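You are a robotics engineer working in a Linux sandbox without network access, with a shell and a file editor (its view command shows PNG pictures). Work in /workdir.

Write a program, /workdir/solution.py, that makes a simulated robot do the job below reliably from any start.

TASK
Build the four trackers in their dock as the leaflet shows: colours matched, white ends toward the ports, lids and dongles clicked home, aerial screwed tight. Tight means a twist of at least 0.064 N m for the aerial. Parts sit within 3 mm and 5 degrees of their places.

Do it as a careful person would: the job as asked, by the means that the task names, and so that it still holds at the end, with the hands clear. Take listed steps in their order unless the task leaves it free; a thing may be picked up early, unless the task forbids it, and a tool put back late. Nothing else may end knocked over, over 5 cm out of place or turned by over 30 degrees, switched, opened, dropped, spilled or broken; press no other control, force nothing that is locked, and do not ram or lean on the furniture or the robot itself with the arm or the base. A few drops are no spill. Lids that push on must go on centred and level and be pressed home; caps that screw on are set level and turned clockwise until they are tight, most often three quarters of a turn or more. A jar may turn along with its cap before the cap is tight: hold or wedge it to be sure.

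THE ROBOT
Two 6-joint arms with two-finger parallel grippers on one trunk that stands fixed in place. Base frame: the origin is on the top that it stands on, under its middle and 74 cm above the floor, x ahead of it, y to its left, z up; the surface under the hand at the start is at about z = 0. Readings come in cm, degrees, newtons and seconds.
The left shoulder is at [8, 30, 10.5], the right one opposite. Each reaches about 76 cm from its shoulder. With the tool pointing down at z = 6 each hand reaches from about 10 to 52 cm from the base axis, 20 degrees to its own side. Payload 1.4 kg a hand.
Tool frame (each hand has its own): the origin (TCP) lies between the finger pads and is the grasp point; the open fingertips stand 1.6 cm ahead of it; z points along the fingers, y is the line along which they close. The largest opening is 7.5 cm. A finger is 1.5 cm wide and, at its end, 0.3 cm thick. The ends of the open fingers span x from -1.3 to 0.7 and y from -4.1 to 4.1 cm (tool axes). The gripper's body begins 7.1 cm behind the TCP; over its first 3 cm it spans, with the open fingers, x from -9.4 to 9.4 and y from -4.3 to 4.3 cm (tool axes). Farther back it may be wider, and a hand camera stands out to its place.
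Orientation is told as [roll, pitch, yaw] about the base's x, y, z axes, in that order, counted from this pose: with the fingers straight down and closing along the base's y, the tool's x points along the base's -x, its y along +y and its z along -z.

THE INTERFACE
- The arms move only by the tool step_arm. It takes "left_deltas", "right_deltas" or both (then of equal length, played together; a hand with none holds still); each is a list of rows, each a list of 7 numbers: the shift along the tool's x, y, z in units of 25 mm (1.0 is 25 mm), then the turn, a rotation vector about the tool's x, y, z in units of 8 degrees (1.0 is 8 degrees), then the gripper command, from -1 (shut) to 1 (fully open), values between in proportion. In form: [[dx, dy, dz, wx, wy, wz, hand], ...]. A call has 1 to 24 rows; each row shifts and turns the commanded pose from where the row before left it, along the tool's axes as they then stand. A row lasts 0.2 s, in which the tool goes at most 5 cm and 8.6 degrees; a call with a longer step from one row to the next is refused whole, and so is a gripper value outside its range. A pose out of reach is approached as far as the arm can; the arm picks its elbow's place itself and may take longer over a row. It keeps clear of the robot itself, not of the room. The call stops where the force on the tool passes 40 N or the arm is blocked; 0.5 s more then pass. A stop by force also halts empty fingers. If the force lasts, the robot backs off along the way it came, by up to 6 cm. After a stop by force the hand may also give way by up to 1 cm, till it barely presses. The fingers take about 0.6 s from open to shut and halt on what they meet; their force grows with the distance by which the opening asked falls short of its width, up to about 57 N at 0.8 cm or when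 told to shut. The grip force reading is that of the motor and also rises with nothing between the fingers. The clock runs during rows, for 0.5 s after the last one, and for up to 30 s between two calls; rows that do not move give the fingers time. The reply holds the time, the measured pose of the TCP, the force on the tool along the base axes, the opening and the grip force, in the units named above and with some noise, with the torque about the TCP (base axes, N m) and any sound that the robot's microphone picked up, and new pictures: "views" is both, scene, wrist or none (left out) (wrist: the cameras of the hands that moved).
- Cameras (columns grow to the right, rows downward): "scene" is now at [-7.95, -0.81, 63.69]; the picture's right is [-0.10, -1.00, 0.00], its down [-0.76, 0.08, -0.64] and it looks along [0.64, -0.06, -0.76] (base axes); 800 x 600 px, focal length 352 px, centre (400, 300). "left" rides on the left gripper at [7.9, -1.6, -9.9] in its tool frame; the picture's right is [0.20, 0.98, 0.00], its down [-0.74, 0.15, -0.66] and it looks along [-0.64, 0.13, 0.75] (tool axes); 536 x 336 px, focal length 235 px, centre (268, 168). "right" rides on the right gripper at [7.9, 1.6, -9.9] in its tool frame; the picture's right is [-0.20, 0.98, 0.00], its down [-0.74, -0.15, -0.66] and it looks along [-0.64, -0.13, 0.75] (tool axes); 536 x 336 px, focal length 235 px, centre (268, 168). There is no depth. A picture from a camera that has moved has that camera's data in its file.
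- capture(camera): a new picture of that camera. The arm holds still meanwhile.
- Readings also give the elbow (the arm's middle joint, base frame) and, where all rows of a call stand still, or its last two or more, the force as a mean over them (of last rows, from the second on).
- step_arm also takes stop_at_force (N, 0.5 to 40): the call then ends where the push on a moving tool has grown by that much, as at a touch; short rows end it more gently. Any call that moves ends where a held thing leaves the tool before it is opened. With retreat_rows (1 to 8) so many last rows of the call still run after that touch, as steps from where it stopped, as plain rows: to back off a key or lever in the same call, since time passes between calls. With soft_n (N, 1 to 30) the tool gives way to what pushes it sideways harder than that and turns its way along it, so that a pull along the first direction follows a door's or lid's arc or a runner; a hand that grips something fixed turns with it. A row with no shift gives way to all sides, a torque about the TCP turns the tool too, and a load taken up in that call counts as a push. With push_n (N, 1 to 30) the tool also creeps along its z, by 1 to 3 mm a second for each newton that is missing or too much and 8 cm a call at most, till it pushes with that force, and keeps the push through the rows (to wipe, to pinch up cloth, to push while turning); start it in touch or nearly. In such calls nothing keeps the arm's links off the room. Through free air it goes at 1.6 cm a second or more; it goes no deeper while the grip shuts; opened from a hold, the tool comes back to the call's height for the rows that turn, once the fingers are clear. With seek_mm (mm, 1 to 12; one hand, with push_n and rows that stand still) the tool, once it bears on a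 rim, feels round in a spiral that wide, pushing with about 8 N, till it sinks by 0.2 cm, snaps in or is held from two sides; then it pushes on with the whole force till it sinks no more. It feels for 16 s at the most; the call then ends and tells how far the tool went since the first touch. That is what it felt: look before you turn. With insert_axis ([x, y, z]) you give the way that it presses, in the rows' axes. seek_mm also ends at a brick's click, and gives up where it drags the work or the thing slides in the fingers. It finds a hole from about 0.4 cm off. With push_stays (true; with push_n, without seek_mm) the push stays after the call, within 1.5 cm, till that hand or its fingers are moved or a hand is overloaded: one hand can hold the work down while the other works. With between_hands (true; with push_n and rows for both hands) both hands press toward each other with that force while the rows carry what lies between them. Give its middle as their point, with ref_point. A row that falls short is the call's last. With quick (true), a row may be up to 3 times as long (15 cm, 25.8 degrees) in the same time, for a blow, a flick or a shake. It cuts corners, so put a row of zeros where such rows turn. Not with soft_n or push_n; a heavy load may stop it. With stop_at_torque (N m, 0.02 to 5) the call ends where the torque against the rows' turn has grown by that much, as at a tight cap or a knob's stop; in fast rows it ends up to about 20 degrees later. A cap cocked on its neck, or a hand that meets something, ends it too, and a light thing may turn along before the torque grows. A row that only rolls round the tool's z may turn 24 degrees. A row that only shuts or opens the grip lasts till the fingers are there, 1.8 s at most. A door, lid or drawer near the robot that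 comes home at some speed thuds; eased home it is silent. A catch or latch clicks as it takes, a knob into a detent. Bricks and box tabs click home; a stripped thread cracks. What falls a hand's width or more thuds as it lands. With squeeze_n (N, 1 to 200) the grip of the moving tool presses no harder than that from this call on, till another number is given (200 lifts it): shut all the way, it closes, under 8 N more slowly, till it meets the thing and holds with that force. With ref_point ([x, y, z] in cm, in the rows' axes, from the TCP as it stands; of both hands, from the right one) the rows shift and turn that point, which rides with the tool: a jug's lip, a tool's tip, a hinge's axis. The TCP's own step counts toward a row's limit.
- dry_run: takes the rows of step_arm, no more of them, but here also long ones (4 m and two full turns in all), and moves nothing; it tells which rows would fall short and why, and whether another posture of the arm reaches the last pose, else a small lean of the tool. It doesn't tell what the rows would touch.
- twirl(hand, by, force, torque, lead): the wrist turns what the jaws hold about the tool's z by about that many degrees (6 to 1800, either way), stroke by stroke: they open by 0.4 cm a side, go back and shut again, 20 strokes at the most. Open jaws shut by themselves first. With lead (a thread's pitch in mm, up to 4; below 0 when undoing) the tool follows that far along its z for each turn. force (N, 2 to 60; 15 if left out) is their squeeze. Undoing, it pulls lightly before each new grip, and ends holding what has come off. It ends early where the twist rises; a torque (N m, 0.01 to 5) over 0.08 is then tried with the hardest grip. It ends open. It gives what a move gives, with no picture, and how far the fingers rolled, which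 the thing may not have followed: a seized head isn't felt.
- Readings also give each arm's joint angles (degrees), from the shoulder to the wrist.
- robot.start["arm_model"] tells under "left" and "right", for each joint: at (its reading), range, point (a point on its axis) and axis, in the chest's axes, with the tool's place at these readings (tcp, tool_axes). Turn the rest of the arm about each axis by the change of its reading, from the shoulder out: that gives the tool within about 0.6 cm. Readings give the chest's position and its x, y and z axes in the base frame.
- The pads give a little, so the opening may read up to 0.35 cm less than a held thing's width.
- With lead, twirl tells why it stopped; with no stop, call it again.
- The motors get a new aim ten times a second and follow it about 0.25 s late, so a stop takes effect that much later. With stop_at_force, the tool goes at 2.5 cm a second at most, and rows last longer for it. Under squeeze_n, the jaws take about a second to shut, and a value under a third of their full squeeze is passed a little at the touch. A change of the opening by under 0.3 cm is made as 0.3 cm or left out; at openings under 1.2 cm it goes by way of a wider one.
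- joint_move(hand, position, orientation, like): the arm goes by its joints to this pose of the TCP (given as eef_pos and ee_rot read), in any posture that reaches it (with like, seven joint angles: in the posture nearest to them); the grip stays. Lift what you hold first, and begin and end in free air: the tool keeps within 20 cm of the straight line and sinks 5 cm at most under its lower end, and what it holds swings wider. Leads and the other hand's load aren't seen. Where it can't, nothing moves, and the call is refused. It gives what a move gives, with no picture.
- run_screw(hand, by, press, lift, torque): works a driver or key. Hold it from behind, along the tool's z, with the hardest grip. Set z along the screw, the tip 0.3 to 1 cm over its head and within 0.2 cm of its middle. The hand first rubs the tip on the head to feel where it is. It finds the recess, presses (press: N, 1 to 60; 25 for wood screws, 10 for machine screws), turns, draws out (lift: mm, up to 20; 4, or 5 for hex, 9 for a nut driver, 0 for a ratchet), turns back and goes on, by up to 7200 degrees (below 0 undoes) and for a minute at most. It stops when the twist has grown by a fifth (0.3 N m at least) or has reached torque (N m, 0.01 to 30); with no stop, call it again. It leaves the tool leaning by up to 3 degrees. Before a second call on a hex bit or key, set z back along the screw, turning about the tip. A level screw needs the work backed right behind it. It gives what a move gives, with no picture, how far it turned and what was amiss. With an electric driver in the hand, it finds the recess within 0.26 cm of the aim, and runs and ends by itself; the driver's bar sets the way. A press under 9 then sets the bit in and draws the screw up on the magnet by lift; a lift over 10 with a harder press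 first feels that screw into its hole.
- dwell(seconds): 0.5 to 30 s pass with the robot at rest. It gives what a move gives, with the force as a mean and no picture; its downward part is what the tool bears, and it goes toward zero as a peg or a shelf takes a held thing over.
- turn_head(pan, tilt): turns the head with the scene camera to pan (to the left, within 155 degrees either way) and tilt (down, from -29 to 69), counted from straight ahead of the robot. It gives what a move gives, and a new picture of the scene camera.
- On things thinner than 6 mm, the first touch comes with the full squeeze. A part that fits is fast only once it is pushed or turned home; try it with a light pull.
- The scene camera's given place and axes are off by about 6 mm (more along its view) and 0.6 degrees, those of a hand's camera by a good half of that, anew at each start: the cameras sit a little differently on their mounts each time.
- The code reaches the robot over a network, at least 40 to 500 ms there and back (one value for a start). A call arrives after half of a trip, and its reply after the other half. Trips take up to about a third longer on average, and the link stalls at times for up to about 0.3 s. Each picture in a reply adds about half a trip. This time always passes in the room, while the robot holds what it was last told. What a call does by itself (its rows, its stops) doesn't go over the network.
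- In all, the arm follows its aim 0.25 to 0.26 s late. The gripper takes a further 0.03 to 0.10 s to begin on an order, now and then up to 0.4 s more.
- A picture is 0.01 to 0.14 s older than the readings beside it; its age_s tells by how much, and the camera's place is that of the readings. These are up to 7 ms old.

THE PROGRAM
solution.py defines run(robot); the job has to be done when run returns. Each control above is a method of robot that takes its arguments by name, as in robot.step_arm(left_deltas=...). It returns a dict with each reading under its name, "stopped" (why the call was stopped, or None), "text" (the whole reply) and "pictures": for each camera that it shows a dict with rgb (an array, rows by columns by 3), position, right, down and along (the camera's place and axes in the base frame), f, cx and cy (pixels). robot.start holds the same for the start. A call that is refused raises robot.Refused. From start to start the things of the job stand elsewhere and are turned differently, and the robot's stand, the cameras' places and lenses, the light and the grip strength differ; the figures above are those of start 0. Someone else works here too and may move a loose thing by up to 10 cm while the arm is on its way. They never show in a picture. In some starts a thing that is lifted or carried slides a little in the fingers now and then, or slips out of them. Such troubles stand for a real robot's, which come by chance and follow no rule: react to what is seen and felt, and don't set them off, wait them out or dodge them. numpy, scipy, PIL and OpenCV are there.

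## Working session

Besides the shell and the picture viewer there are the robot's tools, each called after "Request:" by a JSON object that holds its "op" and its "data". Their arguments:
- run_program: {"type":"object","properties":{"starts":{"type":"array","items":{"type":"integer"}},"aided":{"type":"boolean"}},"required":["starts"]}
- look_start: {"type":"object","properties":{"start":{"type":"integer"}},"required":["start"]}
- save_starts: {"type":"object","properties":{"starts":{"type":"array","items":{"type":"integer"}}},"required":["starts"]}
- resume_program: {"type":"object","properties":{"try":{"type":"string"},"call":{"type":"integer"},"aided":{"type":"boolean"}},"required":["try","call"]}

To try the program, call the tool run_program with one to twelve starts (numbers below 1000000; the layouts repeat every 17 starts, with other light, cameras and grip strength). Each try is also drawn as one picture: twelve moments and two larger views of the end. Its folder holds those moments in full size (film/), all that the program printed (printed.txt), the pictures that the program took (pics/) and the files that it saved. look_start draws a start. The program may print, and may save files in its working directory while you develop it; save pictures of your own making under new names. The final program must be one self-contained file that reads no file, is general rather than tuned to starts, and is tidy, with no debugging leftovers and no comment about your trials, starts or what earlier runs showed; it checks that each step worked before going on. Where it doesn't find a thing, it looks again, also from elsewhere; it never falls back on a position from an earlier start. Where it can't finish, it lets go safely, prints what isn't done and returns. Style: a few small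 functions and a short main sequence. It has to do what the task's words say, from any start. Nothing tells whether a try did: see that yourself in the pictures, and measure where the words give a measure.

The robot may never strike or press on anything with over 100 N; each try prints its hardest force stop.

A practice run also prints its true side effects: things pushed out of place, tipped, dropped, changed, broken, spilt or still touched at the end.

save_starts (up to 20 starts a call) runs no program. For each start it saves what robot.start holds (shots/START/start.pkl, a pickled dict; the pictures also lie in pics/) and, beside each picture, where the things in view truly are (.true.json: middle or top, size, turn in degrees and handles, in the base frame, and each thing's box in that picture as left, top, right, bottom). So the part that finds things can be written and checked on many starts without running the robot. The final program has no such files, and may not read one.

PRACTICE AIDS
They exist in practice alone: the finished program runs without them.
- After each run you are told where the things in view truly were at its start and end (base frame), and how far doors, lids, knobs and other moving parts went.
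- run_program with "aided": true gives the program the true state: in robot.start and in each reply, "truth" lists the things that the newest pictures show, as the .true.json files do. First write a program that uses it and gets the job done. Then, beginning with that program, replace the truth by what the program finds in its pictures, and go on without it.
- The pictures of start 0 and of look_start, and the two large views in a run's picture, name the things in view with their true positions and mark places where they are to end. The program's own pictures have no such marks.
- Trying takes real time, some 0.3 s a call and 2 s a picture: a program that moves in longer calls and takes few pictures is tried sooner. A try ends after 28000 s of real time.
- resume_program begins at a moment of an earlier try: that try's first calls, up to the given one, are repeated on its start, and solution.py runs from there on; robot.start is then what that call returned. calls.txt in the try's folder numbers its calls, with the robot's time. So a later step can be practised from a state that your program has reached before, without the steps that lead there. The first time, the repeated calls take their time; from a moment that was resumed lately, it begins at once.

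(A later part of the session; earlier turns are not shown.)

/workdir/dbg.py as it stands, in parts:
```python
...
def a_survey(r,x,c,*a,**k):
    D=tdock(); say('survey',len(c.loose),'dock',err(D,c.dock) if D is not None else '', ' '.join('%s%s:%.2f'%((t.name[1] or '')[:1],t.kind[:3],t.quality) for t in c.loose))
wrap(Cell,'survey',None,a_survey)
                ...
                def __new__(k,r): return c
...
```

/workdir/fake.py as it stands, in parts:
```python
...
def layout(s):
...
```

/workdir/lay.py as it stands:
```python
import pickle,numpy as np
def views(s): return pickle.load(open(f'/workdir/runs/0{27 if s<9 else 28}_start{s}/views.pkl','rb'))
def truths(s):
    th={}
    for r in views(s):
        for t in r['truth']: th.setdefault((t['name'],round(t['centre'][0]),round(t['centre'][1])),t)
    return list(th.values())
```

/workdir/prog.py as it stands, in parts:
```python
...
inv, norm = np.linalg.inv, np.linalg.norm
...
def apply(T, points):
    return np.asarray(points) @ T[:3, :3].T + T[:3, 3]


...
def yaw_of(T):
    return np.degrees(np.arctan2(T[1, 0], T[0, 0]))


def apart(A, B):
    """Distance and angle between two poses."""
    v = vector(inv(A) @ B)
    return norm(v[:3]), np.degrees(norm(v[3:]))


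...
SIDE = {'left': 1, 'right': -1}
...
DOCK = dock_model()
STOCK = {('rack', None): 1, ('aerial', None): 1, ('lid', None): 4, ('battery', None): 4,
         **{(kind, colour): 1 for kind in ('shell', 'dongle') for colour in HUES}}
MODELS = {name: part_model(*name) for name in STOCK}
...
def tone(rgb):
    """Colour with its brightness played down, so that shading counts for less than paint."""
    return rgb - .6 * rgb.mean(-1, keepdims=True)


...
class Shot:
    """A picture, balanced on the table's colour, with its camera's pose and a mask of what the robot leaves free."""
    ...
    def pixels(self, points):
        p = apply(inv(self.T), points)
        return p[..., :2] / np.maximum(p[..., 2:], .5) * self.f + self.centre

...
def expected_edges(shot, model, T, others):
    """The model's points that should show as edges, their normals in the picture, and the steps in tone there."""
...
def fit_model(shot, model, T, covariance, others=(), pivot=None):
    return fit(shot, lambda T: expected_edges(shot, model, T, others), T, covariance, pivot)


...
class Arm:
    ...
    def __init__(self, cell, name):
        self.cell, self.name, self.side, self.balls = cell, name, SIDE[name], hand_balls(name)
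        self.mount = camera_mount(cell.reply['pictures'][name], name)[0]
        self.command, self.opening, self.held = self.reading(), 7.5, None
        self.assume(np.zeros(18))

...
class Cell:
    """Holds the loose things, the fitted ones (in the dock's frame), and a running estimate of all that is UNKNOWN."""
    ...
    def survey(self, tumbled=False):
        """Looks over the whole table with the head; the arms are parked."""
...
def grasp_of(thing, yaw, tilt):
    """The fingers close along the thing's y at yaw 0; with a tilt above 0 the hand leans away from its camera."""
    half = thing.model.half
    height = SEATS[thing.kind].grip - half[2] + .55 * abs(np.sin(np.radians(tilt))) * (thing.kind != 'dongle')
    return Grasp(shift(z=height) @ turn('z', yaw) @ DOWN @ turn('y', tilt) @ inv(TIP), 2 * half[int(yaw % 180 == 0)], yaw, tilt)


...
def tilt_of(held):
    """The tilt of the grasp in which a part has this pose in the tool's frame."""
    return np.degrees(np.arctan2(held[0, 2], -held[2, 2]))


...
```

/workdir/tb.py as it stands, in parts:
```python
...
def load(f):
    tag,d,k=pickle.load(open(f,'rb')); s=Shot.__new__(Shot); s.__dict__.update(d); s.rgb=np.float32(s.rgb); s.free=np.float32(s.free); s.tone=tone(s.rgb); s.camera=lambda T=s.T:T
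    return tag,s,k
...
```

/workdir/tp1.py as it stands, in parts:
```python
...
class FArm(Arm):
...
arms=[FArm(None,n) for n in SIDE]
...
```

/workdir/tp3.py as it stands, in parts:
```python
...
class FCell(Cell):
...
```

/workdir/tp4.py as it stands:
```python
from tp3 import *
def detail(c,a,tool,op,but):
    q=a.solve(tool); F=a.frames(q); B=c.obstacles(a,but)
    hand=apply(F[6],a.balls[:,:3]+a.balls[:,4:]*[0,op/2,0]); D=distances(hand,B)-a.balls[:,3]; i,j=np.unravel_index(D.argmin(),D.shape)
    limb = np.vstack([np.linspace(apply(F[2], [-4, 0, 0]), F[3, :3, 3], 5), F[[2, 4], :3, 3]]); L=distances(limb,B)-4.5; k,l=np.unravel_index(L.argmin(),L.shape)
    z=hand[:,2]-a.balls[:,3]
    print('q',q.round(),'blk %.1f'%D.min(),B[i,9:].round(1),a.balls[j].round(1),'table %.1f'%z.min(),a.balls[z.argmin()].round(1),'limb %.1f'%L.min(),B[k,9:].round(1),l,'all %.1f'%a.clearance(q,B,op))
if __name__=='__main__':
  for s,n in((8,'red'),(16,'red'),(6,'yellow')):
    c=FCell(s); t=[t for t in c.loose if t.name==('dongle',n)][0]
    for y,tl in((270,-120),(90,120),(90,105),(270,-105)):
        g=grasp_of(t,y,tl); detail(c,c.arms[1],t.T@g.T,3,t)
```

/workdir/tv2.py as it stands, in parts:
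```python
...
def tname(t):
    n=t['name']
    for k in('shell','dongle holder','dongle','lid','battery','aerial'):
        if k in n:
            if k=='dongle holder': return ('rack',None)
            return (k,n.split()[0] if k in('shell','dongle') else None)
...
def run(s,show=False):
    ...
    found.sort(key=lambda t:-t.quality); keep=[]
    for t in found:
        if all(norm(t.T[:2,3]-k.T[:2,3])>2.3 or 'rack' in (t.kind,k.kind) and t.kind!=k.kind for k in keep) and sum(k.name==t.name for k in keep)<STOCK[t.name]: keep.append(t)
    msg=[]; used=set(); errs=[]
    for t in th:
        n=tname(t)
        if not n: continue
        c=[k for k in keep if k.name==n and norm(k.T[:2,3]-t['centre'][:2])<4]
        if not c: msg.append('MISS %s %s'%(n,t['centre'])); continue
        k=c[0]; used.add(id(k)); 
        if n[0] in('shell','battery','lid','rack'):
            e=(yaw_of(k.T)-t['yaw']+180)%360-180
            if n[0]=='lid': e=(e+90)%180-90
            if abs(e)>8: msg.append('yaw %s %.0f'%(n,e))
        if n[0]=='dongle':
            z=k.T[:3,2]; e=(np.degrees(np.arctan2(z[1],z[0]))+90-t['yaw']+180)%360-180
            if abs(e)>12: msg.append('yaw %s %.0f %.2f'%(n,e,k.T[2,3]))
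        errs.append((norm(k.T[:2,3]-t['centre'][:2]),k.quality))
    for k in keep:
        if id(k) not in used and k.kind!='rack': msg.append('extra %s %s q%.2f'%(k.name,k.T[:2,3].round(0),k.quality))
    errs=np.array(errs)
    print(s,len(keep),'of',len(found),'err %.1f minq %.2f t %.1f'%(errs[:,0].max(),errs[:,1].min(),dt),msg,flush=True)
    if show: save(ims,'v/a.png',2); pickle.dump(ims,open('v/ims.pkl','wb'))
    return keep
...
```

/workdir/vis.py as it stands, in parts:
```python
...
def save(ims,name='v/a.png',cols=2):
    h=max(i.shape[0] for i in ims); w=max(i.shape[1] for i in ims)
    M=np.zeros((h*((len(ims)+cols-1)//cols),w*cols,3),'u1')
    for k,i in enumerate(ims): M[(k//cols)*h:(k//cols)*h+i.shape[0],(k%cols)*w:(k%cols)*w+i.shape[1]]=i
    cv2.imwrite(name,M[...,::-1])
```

```bash
cd /workdir; export OMP_NUM_THREADS=1; cat tp1.py | head -30; python3 tp4.py; python3 - <<'E'
from tp4 import *
c=FCell(9); t=[t for t in c.loose if t.name==('shell','green')][0]
for y,tl in((90,-24),(90,-31),(90,-38),(0,0),(180,0),(270,24),(270,31)):
    g=grasp_of(t,y,tl); detail(c,c.arms[0],t.T@g.T,g.width+1.2,t)
print(c.leaflet.round(2))
for s in range(17):
    W,L,out=layout(s); print(s,L[:2,3].round(),round(yaw_of(L)),[(n[0][:3],*apply(inv(L),T[:3,3]).round()[:2].astype(int).tolist()) for n,T in out if abs(apply(inv(L),T[:3,3])[0])<34 and apply(inv(L),T[:3,3])[1]>-7])
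E
```

```text
import sys,time
from fake import *
class FArm(Arm):
    def __init__(s,cell,name):
        s.cell,s.name,s.side,s.balls=cell,name,SIDE[name],hand_balls(name); s.command,s.opening,s.held=PARK.copy(),7.5,None; s.assume(np.zeros(18))
    def reading(s): return s.command
def blocks_of(W,L,things):
    return np.array(STAND+[block(W@shift(z=-1.25),[14.46,6.485,1.25]),block(L@BOARD@shift(0,15.3,-3),[21,15.3,3]),block(L@shift(0,31),[150,10,90])]+[b for t in things for b in t.blocks()])
def ok(arm,tool,blocks,op,high=5):
    qs=[arm.solve(shift(z=z)@tool) for z in(0,.7,2.5,high)]
    sl=min(map(slack,qs))
    if sl<3: return None
    if arm.clearance(qs[0],blocks,op)<-.02: return None
    c=min(arm.clearance(q,blocks,op) for q in qs[1:])
    return (sl,c) if c>.15 else None
arms=[FArm(None,n) for n in SIDE]
if __name__=='__main__':
  for s in range(17):
    W,L,out=layout(s)
    th=[Thing(('aerial',None),W@shift(0,4.4,4.25))]+[Thing(('lid',None),W@shift(x,-2.2,1.8)) for x in BAYS.values()]+[Thing(('shell','red'),W@shift(x,-2.2,.43)) for x in BAYS.values()]
    B=blocks_of(W,L,th); line=[]
    for c,x in BAYS.items():
        r={}
        for a in arms:
            for yaw in(90,270):
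                for t in range(-25,26,5):
                    tool=W@shift(x,4.4,1.3+.6+1.25)@turn('z',yaw)@DOWN@turn('y',t)@inv(TIP)
                    k=ok(a,tool,B,2.1,4)
                    if k: r.setdefault((a.name[0],yaw),[]).append(t)
        big=[(k,[t for t in v if abs(t)>=55]) for k,v in r.items()]
q [-23.  59.  42.  61. 114.  51.] blk -0.8 [ 61.3 -19.6  11.8  21.   15.3   3.    0. ] [  8.6   1.8 -10.7   2.5   0. ] table 0.3 [0.6 0.1 1.4 0.1 1. ] limb 7.4 [ 61.3 -19.6  11.8  21.   15.3   3.    0. ] 6 all -0.8
q [ -15.   49.   70.   46.  116. -121.] blk -0.5 [ 61.3 -19.6  11.8  21.   15.3   3.    0. ] [ -9.4  -4.3 -10.    0.5   0. ] table 0.3 [-0.5 -0.1  1.4  0.1 -1. ] limb 2.2 [ 61.3 -19.6  11.8  21.   15.3   3.    0. ] 6 all -0.5
q [ -19.   56.   50.   66.  103. -122.] blk 1.3 [ 61.3 -19.6  11.8  21.   15.3   3.    0. ] [ -9.4  -4.3 -10.    0.5   0. ] table 0.5 [-0.5 -0.1  1.4  0.1 -1. ] limb 4.7 [ 61.3 -19.6  11.8  21.   15.3   3.    0. ] 6 all 0.5
q [-27.  73.  14.  84. 102.  50.] blk 0.4 [ 48.4 -52.5   0.6   0.9   0.6   2.2   0. ] [ 0.5 -0.4 -0.2  0.2 -1. ] table -0.3 [0.6 0.2 1.4 0.1 1. ] limb 10.9 [ 61.3 -19.6  11.8  21.   15.3   3.    0. ] 6 all -0.3
q [  4.  -5. 136.  77. 101. 160.] blk 1.9 [ 21.3 -38.    0.7   2.2   3.    0.7   0. ] [-1.2  0.3  0.7  0.1  1. ] table 0.3 [0.6 0.1 1.4 0.1 1. ] limb 11.7 [ 33.  -20.    1.2  14.5   6.5   1.2   0. ] 6 all 0.3
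q [ 11.  16. 125.  68.  98. -14.] blk -0.4 [ 33.  -20.    1.2  14.5   6.5   1.2   0. ] [-8.   0.4 -4.9  0.4  1. ] table 0.3 [-0.5  0.1  1.4  0.1  1. ] limb 7.1 [ 33.  -20.    1.2  14.5   6.5   1.2   0. ] 6 all -0.4
q [  8.   0. 134.  60.  95. -18.] blk 1.1 [ 33.  -20.    1.2  14.5   6.5   1.2   0. ] [-4.6 -1.3 -3.1  0.3 -1. ] table 0.5 [-0.5 -0.1  1.4  0.1 -1. ] limb 10.0 [ 33.  -20.    1.2  14.5   6.5   1.2   0. ] 6 all -0.3
q [ -3. -22. 145.  69.  97. 151.] blk 1.6 [ 21.3 -38.    0.7   2.2   3.    0.7   0. ] [-1.2  0.3  0.7  0.1  1. ] table 0.4 [0.6 0.1 1.4 0.1 1. ] limb 13.4 [ 33.  -20.    1.2  14.5   6.5   1.2   0. ] 6 all -1.2
q [ 10.  21. 107.  25. 102.  21.] blk 2.0 [ 32.5 -21.6   1.2  14.5   6.5   1.2   0. ] [  8.6   1.8 -10.7   2.5   0. ] table 0.3 [0.6 0.2 1.4 0.1 1. ] limb 12.1 [ 62.  -20.   11.8  21.   15.3   3.    0. ] 6 all 0.3
q [  16.   13.  129.   12.  104. -154.] blk -0.4 [ 32.5 -21.6   1.2  14.5   6.5   1.2   0. ] [-8.   0.4 -4.9  0.4  1. ] table 0.3 [-0.5  0.2  1.4  0.1  1. ] limb 7.1 [ 32.5 -21.6   1.2  14.5   6.5   1.2   0. ] 6 all -0.4
q [  12.   18.  112.   36.   97. -154.] blk 1.9 [ 32.5 -21.6   1.2  14.5   6.5   1.2   0. ] [-8.   0.4 -4.9  0.4  1. ] table 0.5 [-0.5 -0.1  1.4  0.1 -1. ] limb 10.0 [ 32.5 -21.6   1.2  14.5   6.5   1.2   0. ] 6 all 0.5
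q [ 7. 32. 86. 48. 95. 21.] blk 1.1 [ 62.  -20.   11.8  21.   15.3   3.    0. ] [-8.   1.9 -4.9  0.4  1. ] table 0.4 [0.6 0.1 1.4 0.1 1. ] limb 8.4 [ 62.  -20.   11.8  21.   15.3   3.    0. ] 6 all 0.4
q [ 14.  50.  56.  50.  85. -12.] blk -0.5 [ 61.7 -10.   11.8  21.   15.3   3.    0. ] [-9.4 -4.3 -7.2  0.5  0. ] table 0.8 [0.6 0.1 1.4 0.1 1. ] limb 5.0 [ 61.7 -10.   11.8  21.   15.3   3.    0. ] 6 all -0.5
q [ 13.  42.  72.  35.  83. -12.] blk -0.5 [ 61.7 -10.   11.8  21.   15.3   3.    0. ] [-9.4 -4.3 -7.2  0.5  0. ] table 0.8 [ 0.6 -0.1  1.4  0.1 -1. ] limb 6.7 [ 61.7 -10.   11.8  21.   15.3   3.    0. ] 6 all -0.5
q [ 13.  36.  85.  22.  81. -11.] blk -0.2 [ 61.7 -10.   11.8  21.   15.3   3.    0. ] [-8.  -1.9 -4.9  0.4 -1. ] table 0.8 [0.6 0.1 1.4 0.1 1. ] limb 8.3 [ 61.7 -10.   11.8  21.   15.3   3.    0. ] 6 all -0.2
q [ 19.  73.  14.  94.  90. -98.] blk -0.5 [ 61.7 -10.   11.8  21.   15.3   3.    0. ] [-7.7  4.3 -7.2  0.5  0. ] table 0.4 [-0.5  0.1  1.4  0.1  1. ] limb 2.3 [ 61.7 -10.   11.8  21.   15.3   3.    0. ] 6 all -0.5
q [10. 73. 14. 93. 90. 73.] blk 1.8 [53.9 26.3  1.   2.2  3.   0.9  0. ] [-3.8  0.9 -2.2  0.3  1. ] table -0.1 [-0.5  0.1  1.4  0.1  1. ] limb 6.3 [ 61.7 -10.   11.8  21.   15.3   3.    0. ] 6 all -0.1
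q [ 12.  33.  94.  30.  84. 166.] blk 1.2 [53.9 26.3  1.   2.2  3.   0.9  0. ] [-3.8 -0.9 -2.2  0.3 -1. ] table 0.9 [-0.5 -0.1  1.4  0.1 -1. ] limb 10.1 [53.9 26.3  1.   2.2  3.   0.9  0. ] 6 all 0.9
q [ 11.  30. 103.  17.  82. 166.] blk 0.3 [53.9 26.3  1.   2.2  3.   0.9  0. ] [-8.  -1.9 -4.9  0.4 -1. ] table 0.9 [-0.5 -0.1  1.4  0.1 -1. ] limb 8.7 [42.6 19.1  0.8  1.5  2.   0.8  0. ] 6 all 0.3
[[  0.02   1.     0.    51.5 ]
 [ -1.     0.02   0.   -10.2 ]
 [  0.     0.     1.     0.  ]
 [  0.     0.     0.     1.  ]]
0 [ 51. -13.] -87 [('she', -15, -6), ('lid', 26, 8), ('don', 24, 0), ('don', 32, -4)]
1 [51. -2.] -90 [('lid', 5, -6), ('don', 21, -5), ('don', 33, -1), ('don', 28, -4), ('lid', 27, 9)]
2 [52. 15.] -86 [('bat', -28, 6)]
3 [47.  1.] -43 [('bat', -23, -6)]
4 [ 52. -20.] -90 [('she', -9, -6), ('she', -27, -6), ('lid', 24, -7), ('don', 2, -5)]
5 [ 49. -22.] -91 [('don', 28, 0)]
6 [ 52. -20.] -90 [('she', -34, -4), ('don', 4, -5), ('lid', -6, -5), ('don', 29, -1)]
7 [48.  1.] -43 [('she', -32, -7), ('bat', 3, -7), ('lid', -16, -7)]
8 [ 51. -20.] -88 [('she', -34, 9), ('she', 7, -6), ('bat', -16, -7), ('don', 32, -4)]
9 [ 52. -10.] -89 [('she', -26, 7), ('don', 19, -5), ('lid', -3, -5)]
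10 [ 52. -20.] -90 [('lid', -1, -5)]
11 [52. 18.] -91 [('lid', 34, 10)]
12 [ 51. -17.] -90 [('she', -30, 2), ('lid', 26, -7)]
13 [ 52. -23.] -89 [('she', -31, 0), ('don', 26, -5)]
14 [ 53. -21.] -88 [('bat', -31, -4)]
15 [ 51. -21.] -94 [('she', -9, -7), ('don', 15, -6), ('don', 32, 4)]
16 [ 52. -20.] -90 [('she', -31, 0), ('bat', -14, -5), ('lid', 13, -7), ('lid', 30, 9), ('don', 28, -3)]
```

```bash
cd /workdir; cat runs/039_start4/pics/036_scene.json | head -c 600; echo; cat > tv6.py <<'E'
"""replays head surveys offline with the real Cell code: tv6.py [layouts | run folder first-picture]"""
import sys,json,time,glob
from PIL import Image
from tp1 import *
from tv2 import tname,draw
from lay import views,truths
from vis import save
import prog
def pic(f):
    j=json.load(open(f[:-4]+'.json')); return dict(rgb=np.array(Image.open(f).convert('RGB')),**{k:np.array(v) if isinstance(v,list) else v for k,v in j.items()})
class RCell(Cell):
    def __init__(c,pics):
        c.pics,c.k=pics,0; c.arms=[FArm(c,n) for n in SIDE]; c.setbacks=0; c.shots=[]
        c.loose,c.fitted,c.origin,c.leaflet=[],[],None,None; c.belief,c.variance,c.head=np.zeros(45),np.eye(45),np.eye(4)
    def call(c,control,**k): c.k+=1; return {'pictures':{'scene':c.pics[(c.k-1)%len(c.pics)]}}
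    def head_shot(c,*a): c.shots.append(Cell.head_shot(c,*a)); return c.shots[-1]
def report(c,th):
    msg,used=[],set()
    for t in th:
        n=tname(t)
        if not n: continue
        k=min([k for k in c.loose if k.name==n],key=lambda k:norm(k.T[:2,3]-t['centre'][:2]),default=None)
        if k is None or norm(k.T[:2,3]-t['centre'][:2])>3.5: msg.append('MISS %s %s'%(n,t['centre'][:2])); continue
        used.add(id(k)); z=k.T[:3,2]
        e=(yaw_of(k.T)-t['yaw']+180)%360-180 if n[0]!='dongle' else (np.degrees(np.arctan2(z[1],z[0]))+90-t['yaw']+180)%360-180
        if n[0]=='lid': e=(e+90)%180-90
        if abs(e)>12 and n[0]!='aerial' or (n[0]!='dongle' and z[2]<.9): msg.append('yaw %s %.0f q%.2f'%(n,e,k.quality))
    for n in STOCK:
        m=sum(k.name==n for k in c.loose)-STOCK[n]
        if m: msg.append('%+d %s %s'%(m,n,[(*k.T[:2,3].round().tolist(),round(float(k.quality),2)) for k in c.loose if k.name==n and id(k) not in used]))
    return 'minq %.2f'%min(k.quality for k in c.loose),msg
if __name__=='__main__':
    if len(sys.argv)>1 and not sys.argv[1].isdigit():
        F=[f for f in sorted(glob.glob(f'runs/{sys.argv[1]}/pics/*scene.png'))[1:]][:int(sys.argv[2])*5]; c=RCell([pic(f) for f in F])
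        for i in range(len(F)//5):
            c.survey(tumbled=i>1); print(*['%s%s:%.2f'%((t.name[1] or '')[:1],t.kind[:3],t.quality) for t in c.loose])
    else:
      for s in list(map(int,sys.argv[1:])) or range(17):
        V=views(s); c=RCell([V[i]['pictures']['scene'] for i in (5,4,6,3,7)]); t0=time.time()
        c.survey(); a=report(c,truths(s)); t1=time.time(); c.survey(); b=report(c,truths(s))
        print(s,'%.0f %.0f s'%(t1-t0,time.time()-t1),*a,*(b if b[1]!=a[1] else []),flush=True)
E
export OMP_NUM_THREADS=1; python3 tv6.py 039_start4 2 & python3 tv6.py 0 1 2 3 4 5 6 7 8 > v/p1.txt; wait; python3 tv6.py 9 10 11 12 > v/p2.txt & python3 tv6.py 13 14 15 16 > v/p3.txt; wait; cat v/p[123].txt
```

```text
{"position": [-8.14, -0.0, 63.38], "right": [-0.0006, -1.0, 0.0], "down": [-0.7885, 0.0005, -0.615], "along": [0.615, -0.0004, -0.7885], "f": 364.3, "cx": 400.0, "cy": 300.0, "age_s": 0.024}
bat:0.90 bat:0.87 yshe:0.84 bat:0.96 bdon:0.93 gdon:0.91 bat:0.91 aer:0.83 lid:0.80 lid:0.79 bshe:0.79 rdon:0.78 lid:0.77 rshe:0.77 lid:0.76 gshe:0.73 rac:0.65 ydon:0.65 lid:0.46
bat:0.89 bat:0.88 yshe:0.85 bdon:0.95 bat:0.94 gdon:0.93 bat:0.90 rdon:0.82 bshe:0.81 lid:0.78 lid:0.78 rshe:0.77 lid:0.76 lid:0.74 gshe:0.73 ydon:0.63 rac:0.63
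0 9 7 s minq 0.82 ["MISS ('lid', None) [14.7, -35.9]", "-1 ('lid', None) []"]
1 10 6 s minq 0.59 []
2 11 9 s minq 0.63 ["yaw ('battery', None) 87 q0.63"] minq 0.55 ["yaw ('battery', None) 87 q0.55"]
3 14 8 s minq 0.48 []
4 10 11 s minq 0.66 [] minq 0.63 ["MISS ('aerial', None) [39.9, -64.9]", "-1 ('aerial', None) []"]
5 14 11 s minq 0.47 ["MISS ('lid', None) [8.9, -48.0]", "-1 ('lid', None) []", "+1 ('dongle', 'green') [(46.0, -51.0, 0.47)]", "-1 ('dongle', 'blue') []"] minq 0.61 ["MISS ('lid', None) [8.9, -48.0]", "-1 ('lid', None) []", "-1 ('dongle', 'blue') []"]
6 13 11 s minq 0.53 ["yaw ('dongle', 'yellow') 179 q0.63"]
7 15 12 s minq 0.60 ["yaw ('shell', 'red') 179 q0.60", "yaw ('dongle', 'yellow') -179 q0.65", "MISS ('aerial', None) [59.6, -40.4]", "-1 ('aerial', None) []"] minq 0.60 ["yaw ('shell', 'red') 179 q0.60", "MISS ('aerial', None) [59.6, -40.4]", "-1 ('aerial', None) []"]
8 14 13 s minq 0.54 ["MISS ('dongle', 'yellow') [13.8, -43.9]", "yaw ('dongle', 'green') -177 q0.82", "-1 ('dongle', 'yellow') []"] minq 0.54 ["MISS ('dongle', 'yellow') [13.8, -43.9]", "-1 ('dongle', 'yellow') []"]
9 15 10 s minq 0.47 ["+1 ('lid', None) [(27.0, 58.0, 0.47)]"] minq 0.56 []
10 12 10 s minq 0.69 ["MISS ('aerial', None) [37.3, -62.3]", "-1 ('aerial', None) []", "-1 ('dongle', 'blue') []"]
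11 14 12 s minq 0.50 ["MISS ('battery', None) [17.6, 69.0]", "MISS ('battery', None) [14.4, 41.9]", "+1 ('lid', None) [(29.0, -64.0, 0.5)]", "-2 ('battery', None) []"] minq 0.48 ["MISS ('shell', 'yellow') [17.9, 54.0]", "MISS ('battery', None) [17.6, 69.0]", "MISS ('battery', None) [14.4, 41.9]", "+1 ('lid', None) [(30.0, -64.0, 0.48)]", "-2 ('battery', None) []", "-1 ('shell', 'yellow') []", "+1 ('dongle', 'yellow') [(18.0, 53.0, 0.64)]"]
12 12 10 s minq 0.69 ["MISS ('lid', None) [14.7, -42.8]", "MISS ('lid', None) [61.4, -56.3]", "MISS ('aerial', None) [35.5, -61.5]", "-1 ('aerial', None) []", "-2 ('lid', None) []"]
13 13 10 s minq 0.52 ["MISS ('shell', 'red') [25.7, -3.4]", "-1 ('shell', 'red') []", "+1 ('dongle', 'red') [(25.0, -2.0, 0.52)]"]
14 12 11 s minq 0.70 ["MISS ('dongle', 'green') [14.3, -40.0]", "-1 ('dongle', 'green') []"]
15 12 9 s minq 0.73 ["MISS ('dongle', 'red') [50.9, -66.5]", "MISS ('dongle', 'green') [52.5, -52.9]", "MISS ('aerial', None) [23.2, -62.0]", "-1 ('aerial', None) []", "-1 ('dongle', 'red') []", "-1 ('dongle', 'green') []"]
16 13 10 s minq 0.64 ["MISS ('lid', None) [61.4, -49.9]", "MISS ('dongle', 'green') [12.9, -52.5]", "-1 ('lid', None) []", "-1 ('dongle', 'green') []"]
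```

```bash
cd /workdir; export OMP_NUM_THREADS=1; cat > tg.py <<'E'
import sys,pickle
from prog import *
import prog
from vis import save
np.set_printoptions(precision=2,suppress=True,linewidth=200)
def load(run,i):
    tag,d,k=pickle.load(open(f'/workdir/runs/{run}/sh/{i:03d}.pkl','rb')); s=Shot.__new__(Shot); s.__dict__.update(d)
    s.rgb=np.float32(s.rgb); s.free=np.float32(s.free); s.tone=tone(s.rgb); return tag,s,k
def show(s,items,sc=6,half=45):
    c=s.pixels(items[0][1][:3,3]); x0,y0=np.clip((c-half).astype(int),0,None)
    im=cv2.resize(np.uint8(np.clip(s.rgb*170*(.7+.3*s.free[...,None]),0,255))[y0:y0+2*half,x0:x0+2*half],None,fx=sc,fy=sc,interpolation=cv2.INTER_CUBIC)
    for m,T in items:
        for u,v in (s.pixels(expected_edges(s,m,T,[])[0])-[x0,y0]+.5)*sc-.5: cv2.circle(im,(int(round(u)),int(round(v))),2,(255,0,255),-1)
    return im
if __name__=='__main__':
    tag,s,k=load(sys.argv[1],int(sys.argv[2])); m=MODELS[k['name']]; D=k['dock']; oth=[(DOCK,D)]+[(MODELS[n],D@T) for n,T in k['fitted']]; ims=[]
    for T,sp,pv in k['guesses']:
        F,a,_=fit_model(s,m,T,sp,oth,pv); print('%.0f -> %.0f agreed %.2f moved %.2f'%(tilt_of(inv(k['tool'])@T),tilt_of(inv(k['tool'])@F),a,apart(F,T)[0]),(inv(k['tool'])@F)[:3,3]); ims.append(show(s,[(m,F)],4))
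    save(ims,'v/a.png',4)
E
python3 tg.py 039_start2 82
```

```text
37 -> 46 agreed 0.32 moved 0.63 [-0.09  0.01  3.53]
26 -> 26 agreed 0.00 moved 0.00 [-0.48  0.    3.07]
15 -> 15 agreed 0.00 moved 0.00 [-0.23  0.    2.86]
5 -> 10 agreed 0.33 moved 0.73 [ 0.77 -0.01  2.67]
-6 -> 0 agreed 0.70 moved 0.35 [0.68 0.   2.64]
-17 -> -15 agreed 0.58 moved 0.07 [0.55 0.   2.62]
-27 -> -30 agreed 0.37 moved 0.54 [0.38 0.   2.76]
```

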